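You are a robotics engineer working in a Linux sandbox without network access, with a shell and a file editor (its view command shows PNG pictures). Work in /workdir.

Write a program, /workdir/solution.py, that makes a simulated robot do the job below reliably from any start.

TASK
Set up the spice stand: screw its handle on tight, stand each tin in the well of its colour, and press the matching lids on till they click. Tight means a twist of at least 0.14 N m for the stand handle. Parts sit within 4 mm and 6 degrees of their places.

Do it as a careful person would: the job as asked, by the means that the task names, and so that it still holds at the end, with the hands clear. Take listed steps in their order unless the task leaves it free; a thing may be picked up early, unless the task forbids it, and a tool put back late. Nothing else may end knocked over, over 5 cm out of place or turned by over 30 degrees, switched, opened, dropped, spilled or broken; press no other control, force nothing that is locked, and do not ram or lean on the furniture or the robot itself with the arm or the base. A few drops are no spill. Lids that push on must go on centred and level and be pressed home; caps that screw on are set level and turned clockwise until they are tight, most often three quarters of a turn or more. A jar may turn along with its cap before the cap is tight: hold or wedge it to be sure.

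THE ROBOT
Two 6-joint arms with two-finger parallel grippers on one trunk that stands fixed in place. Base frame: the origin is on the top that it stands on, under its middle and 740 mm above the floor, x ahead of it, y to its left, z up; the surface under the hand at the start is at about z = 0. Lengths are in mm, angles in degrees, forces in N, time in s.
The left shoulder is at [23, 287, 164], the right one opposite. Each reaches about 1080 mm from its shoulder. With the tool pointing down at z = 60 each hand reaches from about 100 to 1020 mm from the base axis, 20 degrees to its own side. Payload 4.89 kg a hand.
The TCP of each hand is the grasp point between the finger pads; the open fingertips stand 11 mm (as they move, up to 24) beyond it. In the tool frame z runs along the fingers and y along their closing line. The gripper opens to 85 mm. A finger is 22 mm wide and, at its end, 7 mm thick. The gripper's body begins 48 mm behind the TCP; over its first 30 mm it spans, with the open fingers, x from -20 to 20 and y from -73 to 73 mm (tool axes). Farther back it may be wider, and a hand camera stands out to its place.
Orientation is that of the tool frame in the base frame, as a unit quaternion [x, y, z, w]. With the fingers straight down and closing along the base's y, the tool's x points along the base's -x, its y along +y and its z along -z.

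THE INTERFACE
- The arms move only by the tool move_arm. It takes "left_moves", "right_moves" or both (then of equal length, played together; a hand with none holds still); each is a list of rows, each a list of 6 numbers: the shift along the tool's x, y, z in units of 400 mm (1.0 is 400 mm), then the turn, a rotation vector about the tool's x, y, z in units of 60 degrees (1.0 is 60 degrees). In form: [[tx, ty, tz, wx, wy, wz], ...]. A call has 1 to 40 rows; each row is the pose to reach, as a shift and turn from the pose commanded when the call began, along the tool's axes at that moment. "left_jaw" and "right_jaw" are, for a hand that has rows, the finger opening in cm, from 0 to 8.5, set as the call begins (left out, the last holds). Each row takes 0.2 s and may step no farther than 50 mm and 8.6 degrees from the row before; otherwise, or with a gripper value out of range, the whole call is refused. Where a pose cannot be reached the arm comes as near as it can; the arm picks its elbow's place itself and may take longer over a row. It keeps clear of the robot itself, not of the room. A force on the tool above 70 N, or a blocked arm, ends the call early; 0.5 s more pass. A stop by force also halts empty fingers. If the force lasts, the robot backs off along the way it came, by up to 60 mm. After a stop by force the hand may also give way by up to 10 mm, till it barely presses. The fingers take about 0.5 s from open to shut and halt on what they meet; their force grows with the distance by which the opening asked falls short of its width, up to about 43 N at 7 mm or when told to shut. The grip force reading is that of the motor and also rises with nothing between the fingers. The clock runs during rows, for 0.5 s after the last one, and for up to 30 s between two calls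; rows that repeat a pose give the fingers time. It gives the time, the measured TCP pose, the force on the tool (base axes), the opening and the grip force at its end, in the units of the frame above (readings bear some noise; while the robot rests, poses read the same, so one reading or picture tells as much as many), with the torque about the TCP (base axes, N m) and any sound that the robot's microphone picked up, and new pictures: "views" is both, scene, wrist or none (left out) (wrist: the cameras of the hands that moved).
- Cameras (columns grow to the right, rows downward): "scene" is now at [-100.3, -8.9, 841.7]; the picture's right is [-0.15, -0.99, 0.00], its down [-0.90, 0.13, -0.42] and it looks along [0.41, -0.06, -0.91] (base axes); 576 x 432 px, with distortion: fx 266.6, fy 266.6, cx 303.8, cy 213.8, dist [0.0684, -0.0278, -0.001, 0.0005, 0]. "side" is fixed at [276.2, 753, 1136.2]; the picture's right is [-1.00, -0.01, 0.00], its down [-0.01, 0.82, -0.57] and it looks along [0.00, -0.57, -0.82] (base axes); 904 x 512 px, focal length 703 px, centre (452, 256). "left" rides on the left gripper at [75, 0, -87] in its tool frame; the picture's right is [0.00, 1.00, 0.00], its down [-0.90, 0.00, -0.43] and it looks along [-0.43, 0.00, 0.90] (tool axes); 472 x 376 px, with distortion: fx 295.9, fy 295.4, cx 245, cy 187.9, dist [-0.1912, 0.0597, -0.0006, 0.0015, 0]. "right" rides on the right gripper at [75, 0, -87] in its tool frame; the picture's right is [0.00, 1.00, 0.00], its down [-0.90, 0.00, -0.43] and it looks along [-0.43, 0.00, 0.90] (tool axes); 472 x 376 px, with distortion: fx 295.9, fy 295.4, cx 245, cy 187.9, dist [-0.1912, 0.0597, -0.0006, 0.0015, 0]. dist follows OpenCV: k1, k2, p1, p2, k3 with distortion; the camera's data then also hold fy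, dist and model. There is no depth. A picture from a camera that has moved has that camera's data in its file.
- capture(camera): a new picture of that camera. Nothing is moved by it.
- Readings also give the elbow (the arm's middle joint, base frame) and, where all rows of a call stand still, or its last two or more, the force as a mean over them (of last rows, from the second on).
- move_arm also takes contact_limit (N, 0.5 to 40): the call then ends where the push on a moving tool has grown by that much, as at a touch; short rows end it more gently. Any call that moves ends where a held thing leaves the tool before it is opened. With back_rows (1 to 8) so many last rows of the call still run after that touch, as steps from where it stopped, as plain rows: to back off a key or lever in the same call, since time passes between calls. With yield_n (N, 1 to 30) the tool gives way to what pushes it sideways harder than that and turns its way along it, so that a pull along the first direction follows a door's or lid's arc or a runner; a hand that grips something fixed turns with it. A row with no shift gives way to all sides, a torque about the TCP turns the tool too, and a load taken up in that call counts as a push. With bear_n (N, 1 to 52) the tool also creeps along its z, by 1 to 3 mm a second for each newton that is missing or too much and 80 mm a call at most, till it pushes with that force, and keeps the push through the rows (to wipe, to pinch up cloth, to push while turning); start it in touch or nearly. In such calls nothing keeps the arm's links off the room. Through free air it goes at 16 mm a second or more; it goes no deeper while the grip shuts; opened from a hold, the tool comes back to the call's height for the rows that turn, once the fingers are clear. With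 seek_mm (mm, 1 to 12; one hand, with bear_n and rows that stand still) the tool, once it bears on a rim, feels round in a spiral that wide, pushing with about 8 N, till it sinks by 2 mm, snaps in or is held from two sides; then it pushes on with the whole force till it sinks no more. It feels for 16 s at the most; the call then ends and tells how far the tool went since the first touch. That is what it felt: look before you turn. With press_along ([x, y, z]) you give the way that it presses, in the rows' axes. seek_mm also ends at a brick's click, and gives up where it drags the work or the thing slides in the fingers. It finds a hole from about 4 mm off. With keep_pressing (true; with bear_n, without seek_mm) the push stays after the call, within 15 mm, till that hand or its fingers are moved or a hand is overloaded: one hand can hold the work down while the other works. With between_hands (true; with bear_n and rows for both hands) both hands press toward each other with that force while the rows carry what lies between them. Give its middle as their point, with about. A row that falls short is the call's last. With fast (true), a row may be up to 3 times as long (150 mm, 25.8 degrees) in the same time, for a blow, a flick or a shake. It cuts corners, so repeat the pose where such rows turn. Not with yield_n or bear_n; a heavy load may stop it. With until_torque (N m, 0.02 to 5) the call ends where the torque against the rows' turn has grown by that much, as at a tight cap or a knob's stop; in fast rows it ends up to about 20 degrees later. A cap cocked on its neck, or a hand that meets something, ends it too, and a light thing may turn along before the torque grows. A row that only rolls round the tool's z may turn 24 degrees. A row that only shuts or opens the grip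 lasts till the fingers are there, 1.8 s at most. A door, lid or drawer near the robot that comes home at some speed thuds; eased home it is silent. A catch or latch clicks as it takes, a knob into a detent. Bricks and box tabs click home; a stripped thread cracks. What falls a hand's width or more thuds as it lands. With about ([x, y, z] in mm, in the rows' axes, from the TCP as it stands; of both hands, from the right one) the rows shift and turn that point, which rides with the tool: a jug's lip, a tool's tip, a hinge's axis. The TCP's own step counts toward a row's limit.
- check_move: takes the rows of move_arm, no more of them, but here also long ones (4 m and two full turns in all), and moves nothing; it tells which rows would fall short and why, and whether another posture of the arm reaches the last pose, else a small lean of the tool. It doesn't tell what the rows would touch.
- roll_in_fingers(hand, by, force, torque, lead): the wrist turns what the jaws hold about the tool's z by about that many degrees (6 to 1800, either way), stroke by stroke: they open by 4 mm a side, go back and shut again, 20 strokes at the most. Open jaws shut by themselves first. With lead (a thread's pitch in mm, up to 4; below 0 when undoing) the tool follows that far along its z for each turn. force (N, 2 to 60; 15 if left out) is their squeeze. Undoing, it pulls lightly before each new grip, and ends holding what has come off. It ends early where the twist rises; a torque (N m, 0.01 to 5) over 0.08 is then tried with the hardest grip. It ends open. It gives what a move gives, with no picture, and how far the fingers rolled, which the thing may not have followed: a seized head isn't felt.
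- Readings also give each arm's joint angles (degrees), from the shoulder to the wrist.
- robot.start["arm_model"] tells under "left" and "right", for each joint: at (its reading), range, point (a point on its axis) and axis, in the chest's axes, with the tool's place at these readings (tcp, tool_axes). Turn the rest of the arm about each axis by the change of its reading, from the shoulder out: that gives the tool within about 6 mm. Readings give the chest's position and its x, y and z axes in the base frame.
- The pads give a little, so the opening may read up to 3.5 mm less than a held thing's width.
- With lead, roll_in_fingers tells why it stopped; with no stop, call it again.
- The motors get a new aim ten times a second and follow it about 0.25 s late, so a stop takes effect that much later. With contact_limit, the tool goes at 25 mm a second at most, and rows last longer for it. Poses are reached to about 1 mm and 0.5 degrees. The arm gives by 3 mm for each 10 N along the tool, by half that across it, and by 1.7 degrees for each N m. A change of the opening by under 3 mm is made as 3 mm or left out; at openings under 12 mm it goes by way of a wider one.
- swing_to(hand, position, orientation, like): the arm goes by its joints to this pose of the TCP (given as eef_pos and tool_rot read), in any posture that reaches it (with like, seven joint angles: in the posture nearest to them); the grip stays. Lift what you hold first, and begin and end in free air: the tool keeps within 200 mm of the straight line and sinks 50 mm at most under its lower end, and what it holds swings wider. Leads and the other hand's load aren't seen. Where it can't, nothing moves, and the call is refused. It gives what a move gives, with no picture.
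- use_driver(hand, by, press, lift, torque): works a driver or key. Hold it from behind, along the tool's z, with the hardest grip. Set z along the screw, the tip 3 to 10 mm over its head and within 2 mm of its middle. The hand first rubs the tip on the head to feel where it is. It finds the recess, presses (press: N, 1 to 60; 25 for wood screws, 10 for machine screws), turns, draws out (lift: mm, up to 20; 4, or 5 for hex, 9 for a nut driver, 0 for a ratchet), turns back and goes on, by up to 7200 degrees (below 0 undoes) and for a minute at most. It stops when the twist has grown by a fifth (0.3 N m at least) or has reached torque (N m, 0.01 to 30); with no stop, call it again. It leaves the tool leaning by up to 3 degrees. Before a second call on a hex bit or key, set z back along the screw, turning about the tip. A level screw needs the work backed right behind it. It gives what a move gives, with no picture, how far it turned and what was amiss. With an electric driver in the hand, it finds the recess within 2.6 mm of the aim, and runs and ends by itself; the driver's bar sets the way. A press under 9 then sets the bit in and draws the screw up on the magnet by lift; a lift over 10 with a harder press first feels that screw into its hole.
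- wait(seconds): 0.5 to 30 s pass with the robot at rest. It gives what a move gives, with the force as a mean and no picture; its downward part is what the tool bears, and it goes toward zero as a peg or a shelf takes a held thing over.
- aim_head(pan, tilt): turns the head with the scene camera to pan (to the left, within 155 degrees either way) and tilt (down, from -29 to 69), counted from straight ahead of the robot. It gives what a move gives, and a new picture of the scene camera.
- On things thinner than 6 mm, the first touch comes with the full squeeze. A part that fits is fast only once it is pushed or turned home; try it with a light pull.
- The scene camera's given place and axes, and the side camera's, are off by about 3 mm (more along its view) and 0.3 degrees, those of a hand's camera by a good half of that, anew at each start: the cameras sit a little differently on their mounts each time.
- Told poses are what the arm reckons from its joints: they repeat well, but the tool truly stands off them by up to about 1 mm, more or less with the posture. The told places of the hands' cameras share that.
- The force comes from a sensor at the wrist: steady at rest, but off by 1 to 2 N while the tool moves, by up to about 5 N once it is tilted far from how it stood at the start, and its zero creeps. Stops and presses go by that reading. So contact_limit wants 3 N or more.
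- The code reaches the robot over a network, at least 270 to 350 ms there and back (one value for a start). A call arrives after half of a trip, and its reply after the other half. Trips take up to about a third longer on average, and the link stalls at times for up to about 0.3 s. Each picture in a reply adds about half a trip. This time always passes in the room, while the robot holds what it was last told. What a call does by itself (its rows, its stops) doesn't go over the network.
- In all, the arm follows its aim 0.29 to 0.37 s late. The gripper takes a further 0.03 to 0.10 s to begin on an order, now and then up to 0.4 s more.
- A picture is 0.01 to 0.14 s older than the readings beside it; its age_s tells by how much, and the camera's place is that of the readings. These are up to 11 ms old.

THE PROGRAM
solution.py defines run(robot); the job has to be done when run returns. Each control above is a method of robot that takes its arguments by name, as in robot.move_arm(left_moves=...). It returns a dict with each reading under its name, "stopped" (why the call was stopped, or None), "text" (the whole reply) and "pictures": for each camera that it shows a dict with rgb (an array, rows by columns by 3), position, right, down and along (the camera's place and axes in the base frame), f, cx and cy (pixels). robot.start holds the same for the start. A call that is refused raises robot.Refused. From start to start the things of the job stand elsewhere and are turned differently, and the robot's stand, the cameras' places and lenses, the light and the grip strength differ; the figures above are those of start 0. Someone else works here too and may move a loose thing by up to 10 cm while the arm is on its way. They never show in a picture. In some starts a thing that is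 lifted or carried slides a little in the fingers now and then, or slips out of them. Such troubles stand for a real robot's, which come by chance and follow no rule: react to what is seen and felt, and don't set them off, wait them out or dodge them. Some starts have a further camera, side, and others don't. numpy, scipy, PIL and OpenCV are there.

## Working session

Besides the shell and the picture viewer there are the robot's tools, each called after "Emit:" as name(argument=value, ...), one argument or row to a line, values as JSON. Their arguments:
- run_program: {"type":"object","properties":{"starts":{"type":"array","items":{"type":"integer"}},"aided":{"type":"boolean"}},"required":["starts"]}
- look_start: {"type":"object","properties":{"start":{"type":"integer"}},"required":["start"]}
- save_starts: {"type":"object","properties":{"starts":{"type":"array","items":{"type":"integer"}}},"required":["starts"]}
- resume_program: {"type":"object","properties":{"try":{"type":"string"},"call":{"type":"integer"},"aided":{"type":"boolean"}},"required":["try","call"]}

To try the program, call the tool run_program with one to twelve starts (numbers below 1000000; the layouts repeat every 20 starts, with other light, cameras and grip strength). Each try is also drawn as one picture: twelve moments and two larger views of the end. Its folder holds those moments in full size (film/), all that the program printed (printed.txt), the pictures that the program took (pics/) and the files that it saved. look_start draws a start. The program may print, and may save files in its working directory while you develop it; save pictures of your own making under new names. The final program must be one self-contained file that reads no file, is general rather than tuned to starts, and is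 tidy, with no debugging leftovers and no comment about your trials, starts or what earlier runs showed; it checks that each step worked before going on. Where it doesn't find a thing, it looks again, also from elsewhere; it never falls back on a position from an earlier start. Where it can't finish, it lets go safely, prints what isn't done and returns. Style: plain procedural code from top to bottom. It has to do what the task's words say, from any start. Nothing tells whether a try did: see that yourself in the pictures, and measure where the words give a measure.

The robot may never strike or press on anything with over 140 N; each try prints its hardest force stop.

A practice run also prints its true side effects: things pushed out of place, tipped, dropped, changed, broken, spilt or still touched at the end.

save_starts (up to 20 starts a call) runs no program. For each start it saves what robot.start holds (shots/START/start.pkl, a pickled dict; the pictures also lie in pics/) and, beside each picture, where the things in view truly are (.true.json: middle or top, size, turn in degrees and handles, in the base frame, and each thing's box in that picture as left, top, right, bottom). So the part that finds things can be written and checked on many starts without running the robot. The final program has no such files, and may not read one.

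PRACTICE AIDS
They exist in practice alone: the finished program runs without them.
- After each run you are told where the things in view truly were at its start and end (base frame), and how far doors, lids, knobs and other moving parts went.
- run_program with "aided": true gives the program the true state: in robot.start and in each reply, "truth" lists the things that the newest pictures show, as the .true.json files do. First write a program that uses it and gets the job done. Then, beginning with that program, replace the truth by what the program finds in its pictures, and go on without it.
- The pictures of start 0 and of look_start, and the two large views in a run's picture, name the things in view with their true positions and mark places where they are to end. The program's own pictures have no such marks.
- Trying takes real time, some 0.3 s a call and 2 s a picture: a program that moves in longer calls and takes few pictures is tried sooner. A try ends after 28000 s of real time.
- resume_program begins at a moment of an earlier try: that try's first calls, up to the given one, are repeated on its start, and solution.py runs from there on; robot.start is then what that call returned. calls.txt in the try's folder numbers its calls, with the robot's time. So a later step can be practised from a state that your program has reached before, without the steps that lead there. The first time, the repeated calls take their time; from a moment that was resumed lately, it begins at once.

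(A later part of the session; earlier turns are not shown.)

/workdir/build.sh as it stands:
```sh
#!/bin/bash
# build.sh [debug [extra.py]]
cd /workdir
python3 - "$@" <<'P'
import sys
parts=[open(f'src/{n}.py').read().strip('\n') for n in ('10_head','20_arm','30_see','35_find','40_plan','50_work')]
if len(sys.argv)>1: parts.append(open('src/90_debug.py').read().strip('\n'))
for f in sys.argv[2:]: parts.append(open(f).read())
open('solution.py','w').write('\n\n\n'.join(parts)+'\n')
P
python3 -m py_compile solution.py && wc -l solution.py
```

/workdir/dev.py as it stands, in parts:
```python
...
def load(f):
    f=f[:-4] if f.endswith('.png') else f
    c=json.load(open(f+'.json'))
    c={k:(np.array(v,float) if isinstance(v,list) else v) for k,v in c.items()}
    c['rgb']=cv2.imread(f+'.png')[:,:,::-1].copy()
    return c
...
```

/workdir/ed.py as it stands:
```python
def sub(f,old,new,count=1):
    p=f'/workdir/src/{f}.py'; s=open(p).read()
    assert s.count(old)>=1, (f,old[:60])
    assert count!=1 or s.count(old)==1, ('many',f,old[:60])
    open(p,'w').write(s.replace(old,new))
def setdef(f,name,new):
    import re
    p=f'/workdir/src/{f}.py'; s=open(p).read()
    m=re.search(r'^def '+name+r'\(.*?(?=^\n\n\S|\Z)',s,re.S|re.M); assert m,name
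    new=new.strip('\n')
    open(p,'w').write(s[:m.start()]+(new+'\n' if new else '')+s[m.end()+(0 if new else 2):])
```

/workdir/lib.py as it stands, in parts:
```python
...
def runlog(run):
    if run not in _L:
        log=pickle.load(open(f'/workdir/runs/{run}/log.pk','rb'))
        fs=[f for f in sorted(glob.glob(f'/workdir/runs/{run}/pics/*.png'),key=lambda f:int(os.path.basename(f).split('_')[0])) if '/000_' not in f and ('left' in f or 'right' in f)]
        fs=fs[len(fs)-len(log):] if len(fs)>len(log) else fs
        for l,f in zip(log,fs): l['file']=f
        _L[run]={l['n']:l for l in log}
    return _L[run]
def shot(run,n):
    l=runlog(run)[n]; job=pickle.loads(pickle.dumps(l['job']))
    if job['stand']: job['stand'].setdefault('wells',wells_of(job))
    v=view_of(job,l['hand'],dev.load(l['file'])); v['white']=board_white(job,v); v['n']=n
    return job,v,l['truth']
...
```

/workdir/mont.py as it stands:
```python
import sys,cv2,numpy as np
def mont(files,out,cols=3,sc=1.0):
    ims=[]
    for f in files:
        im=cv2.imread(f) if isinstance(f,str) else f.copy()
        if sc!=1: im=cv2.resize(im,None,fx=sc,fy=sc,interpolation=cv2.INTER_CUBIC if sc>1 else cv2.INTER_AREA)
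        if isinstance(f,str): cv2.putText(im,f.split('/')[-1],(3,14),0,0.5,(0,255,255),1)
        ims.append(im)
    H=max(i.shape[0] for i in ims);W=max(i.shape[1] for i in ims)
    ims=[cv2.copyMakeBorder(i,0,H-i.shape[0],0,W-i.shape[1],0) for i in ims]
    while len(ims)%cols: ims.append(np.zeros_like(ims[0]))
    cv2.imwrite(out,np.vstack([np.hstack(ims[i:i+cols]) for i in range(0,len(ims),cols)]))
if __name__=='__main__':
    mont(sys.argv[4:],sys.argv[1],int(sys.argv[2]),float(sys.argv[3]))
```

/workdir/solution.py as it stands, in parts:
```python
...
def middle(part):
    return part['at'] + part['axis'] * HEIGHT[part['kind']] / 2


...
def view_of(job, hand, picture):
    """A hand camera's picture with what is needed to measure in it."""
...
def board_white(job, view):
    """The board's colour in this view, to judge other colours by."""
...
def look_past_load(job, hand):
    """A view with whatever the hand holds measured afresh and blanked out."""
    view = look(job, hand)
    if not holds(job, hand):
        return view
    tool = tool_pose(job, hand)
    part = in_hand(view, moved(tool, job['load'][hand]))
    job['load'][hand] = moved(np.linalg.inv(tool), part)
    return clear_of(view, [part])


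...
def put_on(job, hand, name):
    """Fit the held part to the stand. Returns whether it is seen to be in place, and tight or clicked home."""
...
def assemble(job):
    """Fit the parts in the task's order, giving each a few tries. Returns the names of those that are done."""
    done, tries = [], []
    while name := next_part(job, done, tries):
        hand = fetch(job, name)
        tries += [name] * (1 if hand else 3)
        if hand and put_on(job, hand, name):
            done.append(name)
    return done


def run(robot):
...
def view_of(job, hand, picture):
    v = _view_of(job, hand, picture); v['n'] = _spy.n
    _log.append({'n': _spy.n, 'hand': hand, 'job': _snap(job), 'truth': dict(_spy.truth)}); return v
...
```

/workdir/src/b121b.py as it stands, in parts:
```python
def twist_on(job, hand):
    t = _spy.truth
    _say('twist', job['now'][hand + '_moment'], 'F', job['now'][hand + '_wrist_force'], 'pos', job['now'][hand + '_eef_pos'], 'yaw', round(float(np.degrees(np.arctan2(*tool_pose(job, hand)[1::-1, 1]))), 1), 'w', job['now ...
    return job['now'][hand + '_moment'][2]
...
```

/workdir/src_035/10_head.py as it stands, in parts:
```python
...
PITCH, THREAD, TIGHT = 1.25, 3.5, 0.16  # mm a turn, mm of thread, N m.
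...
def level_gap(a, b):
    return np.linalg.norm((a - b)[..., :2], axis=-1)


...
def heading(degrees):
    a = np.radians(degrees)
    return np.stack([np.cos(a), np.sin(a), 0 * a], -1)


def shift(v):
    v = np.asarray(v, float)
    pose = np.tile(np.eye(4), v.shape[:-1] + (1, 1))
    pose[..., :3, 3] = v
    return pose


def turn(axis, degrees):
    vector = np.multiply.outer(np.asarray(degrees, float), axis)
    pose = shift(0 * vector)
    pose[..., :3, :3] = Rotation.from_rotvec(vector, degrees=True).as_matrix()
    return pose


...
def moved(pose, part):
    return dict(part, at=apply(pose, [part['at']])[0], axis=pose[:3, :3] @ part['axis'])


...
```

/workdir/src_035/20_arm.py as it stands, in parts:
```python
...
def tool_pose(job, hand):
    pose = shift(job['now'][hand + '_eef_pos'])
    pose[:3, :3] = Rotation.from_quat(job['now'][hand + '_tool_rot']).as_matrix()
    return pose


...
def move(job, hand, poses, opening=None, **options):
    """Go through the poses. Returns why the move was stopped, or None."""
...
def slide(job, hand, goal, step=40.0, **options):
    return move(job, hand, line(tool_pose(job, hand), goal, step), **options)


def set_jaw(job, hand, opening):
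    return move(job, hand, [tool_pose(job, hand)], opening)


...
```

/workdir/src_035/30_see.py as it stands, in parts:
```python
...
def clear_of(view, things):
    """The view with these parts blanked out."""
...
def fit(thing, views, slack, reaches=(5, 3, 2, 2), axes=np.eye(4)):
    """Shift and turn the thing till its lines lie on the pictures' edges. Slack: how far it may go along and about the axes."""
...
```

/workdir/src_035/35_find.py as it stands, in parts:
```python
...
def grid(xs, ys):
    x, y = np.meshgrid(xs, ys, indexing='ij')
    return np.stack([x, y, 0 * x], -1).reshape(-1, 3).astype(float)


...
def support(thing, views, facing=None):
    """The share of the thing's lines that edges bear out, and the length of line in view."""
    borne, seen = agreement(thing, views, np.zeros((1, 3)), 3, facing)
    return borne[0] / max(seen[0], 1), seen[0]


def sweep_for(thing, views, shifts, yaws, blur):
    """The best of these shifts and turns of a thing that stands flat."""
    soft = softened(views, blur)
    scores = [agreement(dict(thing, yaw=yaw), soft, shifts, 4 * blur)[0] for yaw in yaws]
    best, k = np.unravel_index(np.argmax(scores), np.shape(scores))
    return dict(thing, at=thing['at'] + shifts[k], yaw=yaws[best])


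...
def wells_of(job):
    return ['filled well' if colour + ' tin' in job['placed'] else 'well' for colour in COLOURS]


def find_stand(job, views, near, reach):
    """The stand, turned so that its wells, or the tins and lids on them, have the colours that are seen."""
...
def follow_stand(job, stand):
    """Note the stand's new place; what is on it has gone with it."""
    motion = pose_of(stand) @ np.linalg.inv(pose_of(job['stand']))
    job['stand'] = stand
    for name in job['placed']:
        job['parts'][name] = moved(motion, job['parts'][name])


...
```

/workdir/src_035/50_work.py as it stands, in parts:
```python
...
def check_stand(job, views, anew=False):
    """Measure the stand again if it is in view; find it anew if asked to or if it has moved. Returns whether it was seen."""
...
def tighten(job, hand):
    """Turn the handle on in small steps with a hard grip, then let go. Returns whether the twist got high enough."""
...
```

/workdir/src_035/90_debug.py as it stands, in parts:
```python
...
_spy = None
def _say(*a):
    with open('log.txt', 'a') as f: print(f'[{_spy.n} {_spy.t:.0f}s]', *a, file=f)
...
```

Emit:
resume_program(
  try="035_start121",
  call=93,
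  aided=true,
)

```text
start 121: the program ran to its end; ended at 280 s after 18 calls; force stops 0; side effects: none; picture: runs/037_start121/film.png
truly, at the start (base frame, mm): spice stand middle [360.0, 36.0, 30.0], turned -90.0 degrees; yellow spice tin middle [382.0, 403.0, 32.0], turned -104.0 degrees; red spice tin middle [162.0, 188.0, 23.0], turned 87.0 degrees; green spice tin middle [535.0, 341.0, 31.0], turned 157.0 degrees; white spice tin middle [181.0, 327.0, 26.0], turned 14.0 degrees; black spice tin middle [451.0, 215.0, 36.0], turned -72.0 degrees; purple spice tin middle [347.0, 255.0, 36.0], turned -61.0 degrees; yellow tin lid middle [474.0, -293.0, 17.0], turned -135.0 degrees; red tin lid middle [478.0, -206.0, 17.0], turned 144.0 degrees; green tin lid middle [358.0, -129.0, 17.0], turned 90.0 degrees; white tin lid middle [448.0, -130.0, 17.0], turned 90.0 degrees; black tin lid middle [280.0, -131.0, 17.0], turned -31.0 degrees; purple tin lid middle [298.0, -282.0, 17.0], turned -152.0 degrees; stand handle middle [291.0, -203.0, 25.0], turned 90.0 degrees; spice stand leaflet middle [633.0, 45.0, 133.0], turned -91.0 degrees; white prep board middle [360.0, 36.0, 5.0], turned -90.0 degrees
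truly, at the end (base frame, mm): spice stand middle [359.0, 36.0, 30.0], turned -107.0 degrees; yellow spice tin middle [382.0, 403.0, 32.0], turned -104.0 degrees; red spice tin middle [162.0, 188.0, 23.0], turned 87.0 degrees; green spice tin middle [535.0, 341.0, 31.0], turned 157.0 degrees; white spice tin middle [181.0, 327.0, 26.0], turned 14.0 degrees; black spice tin middle [451.0, 215.0, 36.0], turned -72.0 degrees; purple spice tin middle [347.0, 255.0, 36.0], turned -61.0 degrees; yellow tin lid middle [474.0, -293.0, 17.0], turned -135.0 degrees; red tin lid middle [478.0, -206.0, 17.0], turned 144.0 degrees; green tin lid middle [358.0, -129.0, 17.0], turned 90.0 degrees; white tin lid middle [448.0, -130.0, 17.0], turned 90.0 degrees; black tin lid middle [280.0, -131.0, 17.0], turned -31.0 degrees; purple tin lid middle [298.0, -282.0, 17.0], turned -152.0 degrees; stand handle middle [359.0, 36.0, 83.0], turned -81.0 degrees; white prep board middle [360.0, 36.0, 5.0], turned -90.0 degrees; spice stand leaflet middle [633.0, 45.0, 133.0], turned -91.0 degrees
```

```bash
cd /workdir && cut -c1-260 runs/037_start121/log.txt
```

```text
[0 0s] -17.8, 0.0, 113.1, 95.3, 90.1, 0.0]
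left_elbow: [-55.0, 359.1, 569.1]
right_eef_pos: [359.2, 35.9, 125.3]
right_tool_rot: [-0.522, 0.853, -0.005, 0.001]
right_wrist_force: [0.3, 0.2, 0.2]
right_mean force: [0.03, -0.01, 0.02]
right_moment: [-0.02, 0.04, 0.02]
right_gripper_width: 42.4
right_grip_force: 0.1
right_joint angles: [42.8, 13.4, 0.0, 109.0, 122.4, 90.6, -20.3]
right_elbow: [127.0, -347.9, 577.1]
chest position: [0.0, -0.0, 164.1]
chest axes: [[1.0, 0.0, 0.0], [0.0, 1.0, 0.0], [0.0, 0.0, 1.0]]
fingers rolled: 97.0
strokes: 3
stopped: the twist at the wrist rose to the torque asked for
[2 252s] twist [-0.03, 0.04, 0.23] F [0.3, 0.1, 0.2] pos [359.1, 35.8, 125.5] yaw 150.6 w 28.8 30.6
[3 253s] twist [0.07, 0.02, 0.22] F [0.3, -0.4, 0.1] pos [359.1, 35.8, 125.5] yaw 147.5 w 28.8 30.8
[4 255s] twist [0.0, 0.0, 0.24] F [0.2, 0.0, 0.0] pos [359.1, 35.8, 125.5] yaw 144.8 w 28.8 30.8
[5 257s] twist [-0.05, 0.03, 0.25] F [-0.2, 0.1, 0.2] pos [359.1, 35.8, 125.4] yaw 142.0 w 28.8 30.3
[6 259s] twist [0.03, 0.09, 0.17] F [0.6, -0.1, 0.5] pos [359.0, 35.7, 125.1] yaw 138.5 w 28.8 30.6
[7 260s] twist [0.12, 0.12, 0.07] F [0.0, -1.0, 0.0] pos [359.0, 35.7, 124.9] yaw 135.5 w 28.3 30.8
[8 262s] twist [0.06, 0.12, 0.15] F [0.7, 0.3, 0.2] pos [359.0, 35.7, 124.8] yaw 132.7 w 27.9 30.8
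[9 265s] twist [0.01, 0.1, 0.36] F [-0.2, -0.5, 0.0] pos [359.0, 35.5, 124.6] yaw 130.0 w 27.9 30.7
[10 267s] twist [0.09, 0.13, 0.24] F [-0.9, -1.0, -3.1] pos [358.6, 35.3, 124.6] yaw 126.8 w 27.9 30.3
[11 268s] twist [0.02, 0.02, 0.17] F [1.4, -0.6, -3.5] pos [359.5, 35.9, 124.7] yaw 123.8 w 27.9 30.7
[12 270s] twist [0.09, 0.05, 0.28] F [0.0, -0.7, -3.1] pos [359.2, 35.9, 124.7] yaw 120.5 w 27.9 31.0
[13 272s] twist [0.3, 0.12, 0.17] F [-0.2, -0.1, -3.2] pos [359.0, 36.1, 124.5] yaw 117.5 w 27.9 31.2
[14 274s] twist [0.36, 0.04, 0.18] F [-2.4, -0.3, -2.8] pos [359.4, 36.1, 124.5] yaw 114.7 w 27.9 30.4
[15 275s] twist [0.3, 0.06, 0.2] F [-1.1, 0.4, -3.2] pos [359.3, 36.4, 124.5] yaw 111.7 w 27.9 31.2
[16 278s] True  None None None None None None None None None None None None None None None None
[18 280s] {'name': 'spice stand', 'centre': [359.0, 36.0, 30.0], 'size': [216.0, 216.0, 40.0], 'yaw': -107.0, 'tilt': 0, 'foot_top_z': [10.0, 50.0]} {'name': 'stand handle', 'centre': [359.0, 36.0, 83.0], 'size': [32.0, 32.0, 93.0], 'yaw': -81.0, 'tilt': 0, 'f
[18 280s] cpu 0 real 64 {'move_arm': (17, 63), 'capture': (1, 1)}
```

```bash
cd /workdir && cat > src/b121c.py <<'E'
def _line(job, hand):
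    _say('twist', job['now'][hand + '_moment'], 'F', job['now'][hand + '_wrist_force'], 'pos', job['now'][hand + '_eef_pos'], 'yaw', round(float(np.degrees(np.arctan2(*tool_pose(job, hand)[1::-1, 1]))), 1), 'w', job['now'][hand + '_gripper_width'], job['now'].get('heard'))
def _experiment(robot):
    job = {'robot': robot, 'now': robot.start, 'heard': '', 'width': 28.8}
    hand = 'right'
    set_jaw(job, hand, 0)
    for force, n in ((4, 16), (20, 8)):
        for k in range(n):
            move(job, hand, [tool_pose(job, hand) @ turn(Z, 3)] * 3, bear_n=force)
            _line(job, hand)
        robot.capture(camera='scene')
        _say(_spy.truth.get('stand', {}).get('yaw'), _spy.truth.get('handle', {}).get('yaw'))
    set_jaw(job, hand, 43)
    slide(job, 'right', shift(70 * Z) @ tool_pose(job, 'right'))
    robot.capture(camera='right')
    _say(_spy.truth.get('stand'), _spy.truth.get('handle'))
E
./build.sh debug src/b121c.py
```

```text
1947 solution.py
```

Emit:
resume_program(
  try="035_start121",
  call=93,
  aided=true,
)

```text
start 121: the program ran to its end; ended at 298 s after 30 calls; force stops 0; side effects: none; picture: runs/038_start121/film.png
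truly, at the start (base frame, mm): spice stand middle [360.0, 36.0, 30.0], turned -90.0 degrees; yellow spice tin middle [382.0, 403.0, 32.0], turned -104.0 degrees; red spice tin middle [162.0, 188.0, 23.0], turned 87.0 degrees; green spice tin middle [535.0, 341.0, 31.0], turned 157.0 degrees; white spice tin middle [181.0, 327.0, 26.0], turned 14.0 degrees; black spice tin middle [451.0, 215.0, 36.0], turned -72.0 degrees; purple spice tin middle [347.0, 255.0, 36.0], turned -61.0 degrees; yellow tin lid middle [474.0, -293.0, 17.0], turned -135.0 degrees; red tin lid middle [478.0, -206.0, 17.0], turned 144.0 degrees; green tin lid middle [358.0, -129.0, 17.0], turned 90.0 degrees; white tin lid middle [448.0, -130.0, 17.0], turned 90.0 degrees; black tin lid middle [280.0, -131.0, 17.0], turned -31.0 degrees; purple tin lid middle [298.0, -282.0, 17.0], turned -152.0 degrees; stand handle middle [291.0, -203.0, 25.0], turned 90.0 degrees; spice stand leaflet middle [633.0, 45.0, 133.0], turned -91.0 degrees; white prep board middle [360.0, 36.0, 5.0], turned -90.0 degrees
truly, at the end (base frame, mm): spice stand middle [359.0, 36.0, 30.0], turned -91.0 degrees; yellow spice tin middle [382.0, 404.0, 32.0], turned -104.0 degrees; red spice tin middle [162.0, 188.0, 23.0], turned 87.0 degrees; green spice tin middle [535.0, 341.0, 31.0], turned 157.0 degrees; white spice tin middle [181.0, 327.0, 26.0], turned 14.0 degrees; black spice tin middle [451.0, 215.0, 36.0], turned -72.0 degrees; purple spice tin middle [347.0, 255.0, 36.0], turned -61.0 degrees; yellow tin lid middle [474.0, -293.0, 17.0], turned -135.0 degrees; red tin lid middle [478.0, -206.0, 17.0], turned 144.0 degrees; green tin lid middle [358.0, -129.0, 17.0], turned 90.0 degrees; white tin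 lid middle [448.0, -130.0, 17.0], turned 90.0 degrees; black tin lid middle [280.0, -131.0, 17.0], turned -31.0 degrees; purple tin lid middle [298.0, -281.0, 17.0], turned -152.0 degrees; stand handle middle [359.0, 36.0, 83.0], turned -65.0 degrees; white prep board middle [360.0, 36.0, 5.0], turned -90.0 degrees; spice stand leaflet middle [633.0, 45.0, 133.0], turned -91.0 degrees
```

```bash
cd /workdir && cut -c1-260 runs/038_start121/log.txt; cat lib.py
```

```text
[2 252s] twist [-0.05, 0.07, 0.25] F [-0.2, -0.5, 2.8] pos [359.2, 35.9, 125.5] yaw 150.7 w 28.8 None
[3 253s] twist [0.03, 0.04, 0.25] F [-0.4, -0.9, 2.7] pos [359.2, 35.9, 125.5] yaw 147.7 w 28.8 None
[4 255s] twist [0.0, 0.02, 0.22] F [-0.1, -0.5, 2.6] pos [359.2, 35.9, 125.4] yaw 144.5 w 28.8 None
[5 257s] twist [-0.04, 0.06, 0.2] F [-0.9, -0.6, 5.6] pos [359.2, 35.9, 125.0] yaw 141.8 w 28.8 None
[6 259s] twist [0.05, 0.19, 0.15] F [0.4, -0.5, 3.7] pos [359.4, 35.9, 124.6] yaw 138.4 w 28.3 None
[7 260s] twist [0.12, 0.08, 0.12] F [0.0, -1.1, 3.3] pos [359.4, 35.9, 124.4] yaw 135.4 w 28.3 None
[8 262s] twist [0.06, 0.18, 0.24] F [0.1, -0.7, 3.5] pos [359.6, 36.2, 124.4] yaw 132.5 w 27.9 None
[9 264s] twist [0.03, 0.07, 0.34] F [0.2, -0.6, 3.4] pos [359.7, 36.2, 124.3] yaw 130.0 w 27.9 None
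[10 266s] twist [0.07, 0.13, 0.5] F [0.8, -0.5, 3.3] pos [359.9, 36.3, 124.2] yaw 127.1 w 28.3 None
[11 267s] twist [0.21, 0.14, 0.42] F [0.6, -1.2, 3.7] pos [359.8, 36.2, 124.1] yaw 123.8 w 28.3 None
[12 269s] twist [0.04, 0.1, 0.37] F [0.2, -0.7, 3.4] pos [359.5, 35.9, 124.1] yaw 120.9 w 28.8 None
[13 271s] twist [0.02, 0.13, 0.34] F [-0.6, -1.3, 5.8] pos [359.7, 36.1, 124.0] yaw 117.7 w 28.8 None
[14 273s] twist [0.06, 0.09, 0.3] F [-0.2, -0.9, 3.9] pos [359.5, 35.9, 123.9] yaw 114.8 w 28.8 None
[15 274s] twist [0.04, 0.05, 0.24] F [-0.8, -1.3, 6.0] pos [359.7, 36.0, 123.8] yaw 111.6 w 28.8 None
[16 276s] twist [0.05, 0.11, 0.15] F [-0.2, -1.2, 6.4] pos [359.8, 36.0, 123.7] yaw 108.6 w 28.8 None
[17 278s] twist [0.01, -0.02, 0.02] F [-0.4, -0.7, 3.7] pos [359.8, 36.0, 123.6] yaw 105.2 w 28.3 None
[18 278s] -91.0 -65.0
[19 280s] twist [0.0, 0.13, 0.02] F [-0.3, -3.8, 17.9] pos [359.7, 36.0, 123.2] yaw 102.6 w 27.9 None
[20 282s] twist [-0.02, 0.04, 0.2] F [-1.2, -4.4, 20.1] pos [360.0, 36.2, 122.3] yaw 99.8 w 27.9 None
[21 284s] twist [0.05, -0.01, 0.4] F [-0.9, -4.7, 18.0] pos [360.2, 36.1, 121.4] yaw 96.7 w 28.3 None
[22 286s] twist [0.07, 0.09, 0.28] F [-0.1, -4.8, 18.9] pos [360.3, 36.1, 120.1] yaw 93.5 w 28.3 None
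[23 287s] twist [0.0, 0.02, 0.22] F [-1.1, -4.4, 20.6] pos [360.4, 36.1, 118.9] yaw 90.5 w 28.8 None
[24 289s] twist [-0.02, 0.04, 0.18] F [-1.0, -4.3, 20.4] pos [360.6, 36.0, 118.1] yaw 87.7 w 28.8 None
[25 291s] twist [0.01, 0.06, 0.12] F [-0.8, -4.4, 20.1] pos [360.7, 36.1, 116.8] yaw 84.5 w 28.8 None
[26 293s] twist [-0.07, -0.01, 0.14] F [-0.8, -3.7, 17.6] pos [360.7, 36.0, 115.7] yaw 81.4 w 28.3 None
[27 293s] -91.0 -65.0
[30 297s] {'name': 'spice stand', 'centre': [359.0, 36.0, 30.0], 'size': [216.0, 216.0, 40.0], 'yaw': -91.0, 'tilt': 0, 'foot_top_z': [10.0, 50.0]} {'name': 'stand handle', 'centre': [359.0, 36.0, 83.0], 'size': [32.0, 32.0, 93.0], 'yaw': -65.0, 'tilt': 0, 'fo
[30 297s] cpu 0 real 128 {'move_arm': (27, 124), 'capture': (3, 5)}
import json,glob,sys,time,os
import dev
from mont import mont
SRC=['10_head','20_arm','30_see','35_find','40_plan','50_work']
for _f in SRC:
    if os.path.exists(f'/workdir/src/{_f}.py'): exec(compile(open(f'/workdir/src/{_f}.py').read(),_f,'exec'))
def fake_job():
    now={}
    job={'now':now,'mount':{h:np.eye(4) for h in SIDE},'clutter':[],'parts':{},'stand':None,'board':None,'leaflet':None,'placed':set(),'held':None,'load':dict.fromkeys(SIDE),'last':{}}
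    for h in SIDE: set_pose(job,h,shift(SHOULDER*[1,SIDE[h],0])@turn(Z,25 if h=='left' else -15)@shift([380,-134*SIDE[h],370])@turn(Y,180),85.2)
    return job
def set_pose(job,h,P,w):
    job['now'][h+'_eef_pos']=P[:3,3]; job['now'][h+'_tool_rot']=Rotation.from_matrix(P[:3,:3]).as_quat(); job['now'][h+'_gripper_width']=w
def file_view(job,f,w=85.2):
    h='left' if 'left' in os.path.basename(f) else 'right'
    job['now'][h+'_gripper_width']=w
    v=view_of(job,h,dev.load(f)); v['file']=f; return v
def dataset(s):
    d=f'/workdir/runs/009_start{s}' if s<10 else f'/workdir/runs/010_start{s+20}'
    log=json.load(open(d+'/log.json')); fs=[f for f in sorted(glob.glob(d+'/pics/*.png')) if '000_' not in f]
    job=fake_job(); views=[]; T={}
    for l,f in zip(log,fs):
        if l['hand']=='right': set_pose(job,'left',shift(SHOULDER*[1,1,0])@turn(Z,25)@shift([380,-134,330])@turn(Y,180),85)
        v=file_view(job,f,l['w']); v['reading']=np.array(l['pose']); views.append(v)
        for t in l['truth']: T[t['name']]=t
    return job,views,T
def draw(view,things,sc=2,step=3,box=None,mask=True):
    im=view['rgb'][...,::-1].copy()
    if mask: im[view['clear']==0]=im[view['clear']==0]*.6+[70,0,0]
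    im=cv2.resize(np.clip(im,0,255).astype(np.uint8),None,fx=sc,fy=sc,interpolation=cv2.INTER_CUBIC)
    for t in things:
        P=lines_of(t,view,step)[0]
        for p in (project(view,P)+.5)*sc-.5:
            cv2.circle(im,tuple((p*16).round().astype(int)),12,(255,255,0),-1,cv2.LINE_AA,4)
    if box is not None:
        x,y,w,h=[int(b*sc) for b in box]; im=cv2.copyMakeBorder(im,400,400,400,400,0)[max(y+400,0):y+400+h,max(x+400,0):x+400+w]
    return im
def around(view,t,sc=3,size=130,**k):
    c=project(view,middle(t) if t['kind'] in HEIGHT else t['at']); return draw(view,[t],sc,box=(c[0]-size/2,c[1]-size/2,size,size),**k)
def true_stand(T):
    return {'kind':'stand','at':np.array(T['spice stand']['centre'],float)-20*Z,'axis':Z,'yaw':T['spice stand']['yaw']+180,'wells':['well']*6}
def rms(views,thing):
    m,w=[np.concatenate(a) for a in zip(*(measure(v,thing,2)[3:] for v in views))]
    return np.sqrt((w*np.minimum(m*m,1)).sum()/w.sum())
def ringmap(pairs,hs,rs,test=None):
    """mean edge strength on circles (h,r); pairs of (view,pose); test(out,eye)->bool picks the arc"""
    tot=np.zeros((len(hs),len(rs))); n=np.zeros_like(tot)
    out=heading(np.arange(0,360,4.))
    for v,pose in pairs:
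        eye=(v['pose'][:3,3]-pose[:3,3])@pose[:3,:3]
        o=out[test(out,eye)] if test else out
        if not len(o): continue
        P=hs[:,None,None,None]*Z+rs[None,:,None,None]*o
        A=unit(np.cross(np.cross(Z,o),P-eye))
        px=project(v,apply(pose,P.reshape(-1,3))).reshape(P.shape[:-1]+(2,)); nn=unit(project(v,apply(pose,(P+A).reshape(-1,3))).reshape(px.shape)-px)
        s=sample(v['slopes'],px); ov=s[...,:3]*nn[...,:1]+s[...,3:]*nn[...,1:]
        st=np.sqrt(np.maximum(2*dot(ov,ov)-dot(s,s),0)); c=sample(v['clear'],px)
        tot+=(c*st/(st+15)).sum(-1); n+=c.sum(-1)
    return tot/np.maximum(n,1)
def heat(m,hs,rs,sc,title=''):
    im=cv2.applyColorMap((255*m/m.max()).astype(np.uint8)[::-1],cv2.COLORMAP_TURBO); im=cv2.resize(im,None,fx=sc,fy=sc,interpolation=cv2.INTER_NEAREST)
    for i,h in enumerate(hs):
        if abs(h-round(h/2)*2)<1e-6: y=int((len(hs)-1-i+.5)*sc); cv2.line(im,(0,y),(im.shape[1],y),(90,90,90),1); cv2.putText(im,'%d'%round(h),(0,y),0,.4,(255,255,255))
    for i,r in enumerate(rs):
        if abs(r-round(r/2)*2)<1e-6: x=int((i+.5)*sc); cv2.line(im,(x,0),(x,im.shape[0]),(90,90,90),1); cv2.putText(im,'%d'%round(r),(x,im.shape[0]-3),0,.4,(255,255,255))
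    cv2.putText(im,title,(25,12),0,.45,(255,255,255)); return im
def calibrated(s):
    job,V,T=dataset(s)
    for h,vs in (('left',V[2:6]),('right',V[8:12])):
        job['stand']=true_stand(T); job['stand']=calibrate(job,h,vs)
    for v in V: v['pose']=v['told']@job['mount'][v['hand']]
    return job,V,T
def short(n): return n.replace(' spice tin',' tin').replace(' tin lid',' lid').replace('stand handle','handle')
def true_parts(T):
    return {short(n):{'kind':short(n).split()[-1],'c':np.array(t['centre'],float),'tilt':t['tilt'],'yaw_':t['yaw']} for n,t in T.items() if short(n).split()[-1] in HEIGHT}
def upright(p): return {'kind':p['kind'],'at':p['c']-Z*HEIGHT[p['kind']]/2,'axis':Z}
FLAT=[10,10,.01,.001,.001,.001]
def surveyed(s):
    job,V,T=calibrated(s); S=V[:3]+V[6:9]
    job['board']=b=find_flat({'kind':'board','at':340*X},S,96,160,np.arange(-6,7,2.))
    job['leaflet']=dict(find_flat({'kind':'leaflet','at':b['at']+188*X},S,16,160,np.arange(-9,10,3.)),half=210)
    job['white']={h:np.full(3,190.) for h in SIDE}
    for v in V: v['white']=board_white(job,v)
    job['clutter']=find_cloth(job,on_the_table(job,S,[]))
    return job,V,T
import pickle
_L={}
def runlog(run):
    if run not in _L:
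        log=pickle.load(open(f'/workdir/runs/{run}/log.pk','rb'))
        fs=[f for f in sorted(glob.glob(f'/workdir/runs/{run}/pics/*.png'),key=lambda f:int(os.path.basename(f).split('_')[0])) if '/000_' not in f and ('left' in f or 'right' in f)]
        fs=fs[len(fs)-len(log):] if len(fs)>len(log) else fs
        for l,f in zip(log,fs): l['file']=f
        _L[run]={l['n']:l for l in log}
    return _L[run]
def shot(run,n):
    l=runlog(run)[n]; job=pickle.loads(pickle.dumps(l['job']))
    if job['stand']: job['stand'].setdefault('wells',wells_of(job))
    v=view_of(job,l['hand'],dev.load(l['file'])); v['white']=board_white(job,v); v['n']=n
    return job,v,l['truth']
def label(im,t):
    im=np.ascontiguousarray(im); cv2.putText(im,str(t),(3,14),0,.5,(0,0,0),3); cv2.putText(im,str(t),(3,14),0,.5,(0,255,255),1); return im
```

```bash
cd /workdir && cat > t_yaw.py <<'E'
exec(open('lib.py').read())
import multiprocessing as mp
def one(run):
    out=[]; rng=np.random.default_rng(1)
    L=runlog(run)
    for n in list(L)[14:]:
        if not L[n]['job']['stand']: continue
        job,v,T=shot(run,n)
        if 'stand' not in T: continue
        things=list(job['parts'].values())
        hand=v['hand']
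        if job['load'][hand] is not None: things.append(moved(tool_pose(job,hand),job['load'][hand]))
        bare=[clear_of(v,things)]
        known=dict(job['stand'],wells=wells_of(job))
        if support(known,bare)[1]<120 or level_gap(known['at'],np.array(T['stand']['centre']))>5: continue
        slack=(3,3,0.01,0.001,0.001,3 if 'well' in wells_of(job) else 0.001)
        row=[n,sum(w=='well' for w in known['wells']),support(known,bare)[1]]
        for off in (0, rng.choice([-1,1])*rng.uniform(6,26)):
            k=dict(known,yaw=known['yaw']+off)
            a=fit(k,bare,slack)
            b=fit(sweep_for(k,bare,np.zeros((1,3)),k['yaw']+np.arange(-28,29,4.0),2.5),bare,(3,3,0.01,0.001,0.001,3))
            err=lambda s:(s['yaw']-T['stand']['yaw']-180+180)%360-180
            row+=[off,support(a,bare)[0],err(a),support(b,bare)[0],err(b)]
        out.append(row)
    return out
runs=[os.path.basename(r) for r in sorted(glob.glob('runs/034_*'))]
with mp.Pool(6) as p: R=np.array(sum(p.map(one,runs),[]))
np.save('v/yaw.npy',R)
E
OMP_NUM_THREADS=1 timeout 560 python3 t_yaw.py; python3 - <<'E'
import numpy as np
np.set_printoptions(suppress=True,precision=2,linewidth=160)
R=np.load('/workdir/v/yaw.npy'); print(R.shape)
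for lo,hi in ((6,6),(1,5),(0,0)):
    r=R[(R[:,1]>=lo)&(R[:,1]<=hi)]
    print('empty wells',lo,hi,len(r))
    print(' right: share',np.percentile(r[:,4],[0,5,50,95]),'gain',np.percentile(r[:,6]-r[:,4],[50,95,99,100]),'wrong sweeps',(abs(r[:,7])>3).sum(),'gain of wrong', np.sort((r[:,6]-r[:,4])[abs(r[:,7])>3])[-4:])
    bad=abs(r[:,10])>3
    print(' off: stuck',bad.sum(),'share',np.percentile(r[bad,9],[0,5,50,95]),'gain',np.percentile((r[:,11]-r[:,9])[bad],[0,5,25,50,95]),'sweep wrong',(abs(r[bad,12])>3).sum())
E
```

```text
(748, 13)
empty wells 6 6 130
 right: share [0.44 0.58 0.81 0.85] gain [0.   0.   0.02 0.02] wrong sweeps 14 gain of wrong [0.01 0.01 0.02 0.02]
 off: stuck 128 share [0.25 0.34 0.42 0.65] gain [-0.07  0.    0.21  0.38  0.47] sweep wrong 14
empty wells 1 5 288
 right: share [0.58 0.72 0.82 0.87] gain [0.   0.   0.01 0.06] wrong sweeps 40 gain of wrong [0.01 0.02 0.04 0.06]
 off: stuck 287 share [0.21 0.31 0.4  0.81] gain [-0.11 -0.    0.19  0.4   0.51] sweep wrong 44
empty wells 0 0 330
 right: share [0.61 0.73 0.83 0.91] gain [-0.18  0.    0.01  0.02] wrong sweeps 323 gain of wrong [0.01 0.01 0.01 0.02]
 off: stuck 330 share [0.32 0.37 0.61 0.85] gain [-0.11 -0.05 -0.01  0.01  0.08] sweep wrong 314
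```

```bash
cd /workdir && cat > e19.py <<'E'
exec(open('ed.py').read())
setdef('50_work','check_stand','''def check_stand(job, views, anew=False):
    """Measure the stand again if it is in view; find it anew if asked to or if it has moved. Returns whether it was seen."""
    bare = [clear_of(view, job['parts'].values()) for view in views]
    known = dict(job['stand'], wells=wells_of(job))
    slack = (3, 3, 0.01, 0.001, 0.001, 3 if 'well' in known['wells'] else 0.001)
    stand = fit(known, bare, slack)
    share, seen = support(stand, bare)
    if share < 0.7 and 'well' in known['wells']:
        near = np.arange(-24, 25, 4)
        pushed = fit(sweep_for(known, bare, grid(near, near), known['yaw'] + np.arange(-28, 29, 4), 2.5), bare, slack)
        if support(pushed, bare)[0] > max(share + 0.12, 0.55):
            stand = pushed
            share, seen = support(stand, bare)
    if anew or (share < 0.3 and seen > 300):
        stand = find_stand(job, views, job['stand']['at'], 120)
        share, seen = support(stand, views)
    if share < (0.3 if seen > 300 else 0.5) or seen < 120:
        return False
    follow_stand(job, stand)
    return True
''')
setdef('50_work','tighten','''def tighten(job, hand):
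    """Turn the handle on in small steps with a hard grip, then let go. Returns whether the twist got high enough."""
    set_jaw(job, hand, 0)
    twists = []
    while len(twists) < 2 or (len(twists) < 14 and np.mean(twists[-2:]) < 2 * TIGHT):
        move(job, hand, [tool_pose(job, hand) @ turn(Z, 3)] * 3, bear_n=4)  # Borne down on, the stand doesn't turn along.
        twists.append(twist_on(job, hand))
    set_jaw(job, hand, job['width'] + 14)
    return len(twists) < 14 or np.convolve(twists, np.ones(4) / 4).max() > TIGHT
''')
E
python3 e19.py && cat > t_yaw.py <<'E'
exec(open('lib.py').read())
import multiprocessing as mp, copy
def one(run):
    out=[]; rng=np.random.default_rng(1)
    L=runlog(run)
    for n in list(L)[14:]:
        if not L[n]['job']['stand']: continue
        job,v,T=shot(run,n)
        if 'stand' not in T or 'well' not in wells_of(job): continue
        hand=v['hand']
        if job['load'][hand] is not None: v=clear_of(v,[moved(tool_pose(job,hand),job['load'][hand])])
        known=dict(job['stand'],wells=wells_of(job))
        seen=support(known,[clear_of(v,job['parts'].values())])[1]
        if seen<120 or level_gap(known['at'],np.array(T['stand']['centre']))>5: continue
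        row=[n,sum(w=='well' for w in known['wells']),seen]
        for off,sh in ((0,0), (rng.choice([-1,1])*rng.uniform(6,26),0),(rng.uniform(-8,8),rng.uniform(5,24)),(rng.uniform(-20,20),rng.uniform(30,90))):
            j=copy.deepcopy(job)
            follow_stand(j,dict(known,yaw=known['yaw']+off,at=known['at']+sh*heading(rng.uniform(0,360))))
            t=time.process_time(); ok=check_stand(j,[v]); s=j['stand']
            row+=[ok,(s['yaw']-known['yaw']+180)%360-180,level_gap(s['at'],known['at']),time.process_time()-t]
        out.append(row)
    return out
runs=[os.path.basename(r) for r in sorted(glob.glob('runs/034_*'))]
with mp.Pool(6) as p: R=np.array(sum(p.map(one,runs),[]),float)
np.save('v/yaw.npy',R)
np.set_printoptions(suppress=True,precision=2,linewidth=160)
for lo,hi in ((120,300),(300,9999)):
  r=R[(R[:,2]>=lo)&(R[:,2]<hi)]
  for k,name in enumerate(('right','turned','nudged','moved')):
    ok,e,d,t=r[:,3+4*k:7+4*k].T; good=(abs(e)<3)&(d<4)
    print(lo,name,len(r),'ok&good',int((ok*good).sum()),'ok&wrong',int((ok*~good).sum()),'not seen',int((1-ok).sum()),'cpu',t.mean().round(2),t.max().round(2))
E
OMP_NUM_THREADS=1 timeout 570 python3 t_yaw.py
```

```text
120 right 141 ok&good 129 ok&wrong 7 not seen 5 cpu 0.02 0.06
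120 turned 141 ok&good 53 ok&wrong 66 not seen 22 cpu 0.06 0.34
120 nudged 141 ok&good 66 ok&wrong 40 not seen 35 cpu 0.07 0.34
120 moved 141 ok&good 16 ok&wrong 17 not seen 108 cpu 0.11 0.34
300 right 277 ok&good 271 ok&wrong 6 not seen 0 cpu 0.02 0.06
300 turned 277 ok&good 229 ok&wrong 45 not seen 3 cpu 0.06 0.32
300 nudged 277 ok&good 261 ok&wrong 13 not seen 3 cpu 0.09 0.33
300 moved 277 ok&good 233 ok&wrong 7 not seen 37 cpu 0.23 0.35
```

```bash
cd /workdir && sed -i "s/if seen<120 or level_gap/if level_gap(v['tool'][:3,3],known['at'])>90 or seen<120 or level_gap/; s/(s\['yaw'\]-known\['yaw'\]+180)%360-180/(s['yaw']-T['stand']['yaw'])%360-180/" t_yaw.py && cat >> t_yaw.py <<'E'
for k in (1,2,3):
    ok,e,d,t=R[:,3+4*k:7+4*k].T; w=(ok>0)&~((abs(e)<3)&(d<4)); print(k,np.c_[R[w,:3],e[w],d[w]].round().astype(int).tolist())
E
OMP_NUM_THREADS=1 timeout 570 python3 t_yaw.py
```

```text
120 right 26 ok&good 26 ok&wrong 0 not seen 0 cpu 0.01 0.02
120 turned 26 ok&good 3 ok&wrong 1 not seen 22 cpu 0.07 0.08
120 nudged 26 ok&good 11 ok&wrong 0 not seen 15 cpu 0.17 0.35
120 moved 26 ok&good 4 ok&wrong 2 not seen 20 cpu 0.17 0.35
300 right 228 ok&good 228 ok&wrong 0 not seen 0 cpu 0.01 0.02
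300 turned 228 ok&good 207 ok&wrong 20 not seen 1 cpu 0.07 0.33
300 nudged 228 ok&good 224 ok&wrong 1 not seen 3 cpu 0.08 0.34
300 moved 228 ok&good 209 ok&wrong 3 not seen 16 cpu 0.25 0.36
1 [[282, 2, 404, 23, 1], [289, 1, 365, 20, 0], [230, 3, 334, 23, 0], [257, 1, 348, 19, 0], [257, 1, 354, -16, 0], [259, 1, 301, -20, 0], [296, 1, 363, 19, 0], [240, 1, 368, 20, 1], [241, 1, 401, 18, 0], [256, 1, 360, -16, 0], [258, 1, 304, -18, 0], [240, 2, 288, -20, 1], [232, 2, 408, 22, 1], [239, 1, 346, 19, 0], [232, 1, 371, -16, 0], [234, 1, 306, -20, 0], [277, 1, 362, 19, 1], [335, 3, 407, 22, 0], [362, 1, 366, -20, 0], [379, 1, 302, 7, 0], [275, 1, 368, 21, 1]]
2 [[270, 2, 406, -3, 1]]
3 [[259, 1, 301, -85, 0], [234, 1, 306, -5, 0], [206, 4, 577, -4, 1], [292, 1, 261, -3, 1], [226, 4, 298, 121, 1]]
```

```bash
cd /workdir && cat > e20.py <<'E'
exec(open('ed.py').read())
sub('50_work',"""        tool = tool_pose(job, hand)
        job['last'][job['held']] = middle(moved(tool, job['load'][hand]))
""","""        print('The %s has slipped out of the fingers.' % job['held'])
        tool = tool_pose(job, hand)
        job['last'][job['held']] = middle(moved(tool, job['load'][hand]))
""")
sub('50_work',"""        if hand and put_on(job, hand, name):
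            done.append(name)
""","""        if hand and put_on(job, hand, name):
            done.append(name)
        else:
            print('The %s is not in place yet.' % name)
""")
E
python3 e20.py && python3 - <<'E'
exec(open('lib.py').read())
job,v,T=shot('036_start121',102)
job['stand']['yaw']=89.5
job['now']['right_gripper_width']=42.8
v=view_of(job,'right',dev.load('runs/035_start121/pics/136_right.png')); v['white']=board_white(job,v)
print(check_stand(job,[v]), job['stand']['at'].round(1), round(job['stand']['yaw'],1), 'true yaw 73')
E
./build.sh && python3 -m py_compile solution.py && awk 'length>130' solution.py | head -3
```

```text
True [358.7  37.1  10. ] 72.8 true yaw 73
1858 solution.py
        above = np.minimum(z, np.maximum(z - BOARD_TOP, gap_to_board(job['board'], points))) - radii * np.where(radii > 12, 1.2, 1)
    area = cv2.morphologyEx(((green > 0.35) & (gap_to_board(job['board'], cells) > 0)).astype(np.uint8), cv2.MORPH_CLOSE, disc(16))
    things = fixed_rods(job) + stand_rods(job) + [r for name, part in job['parts'].items() if name != skip for r in part_rods(part)]
```

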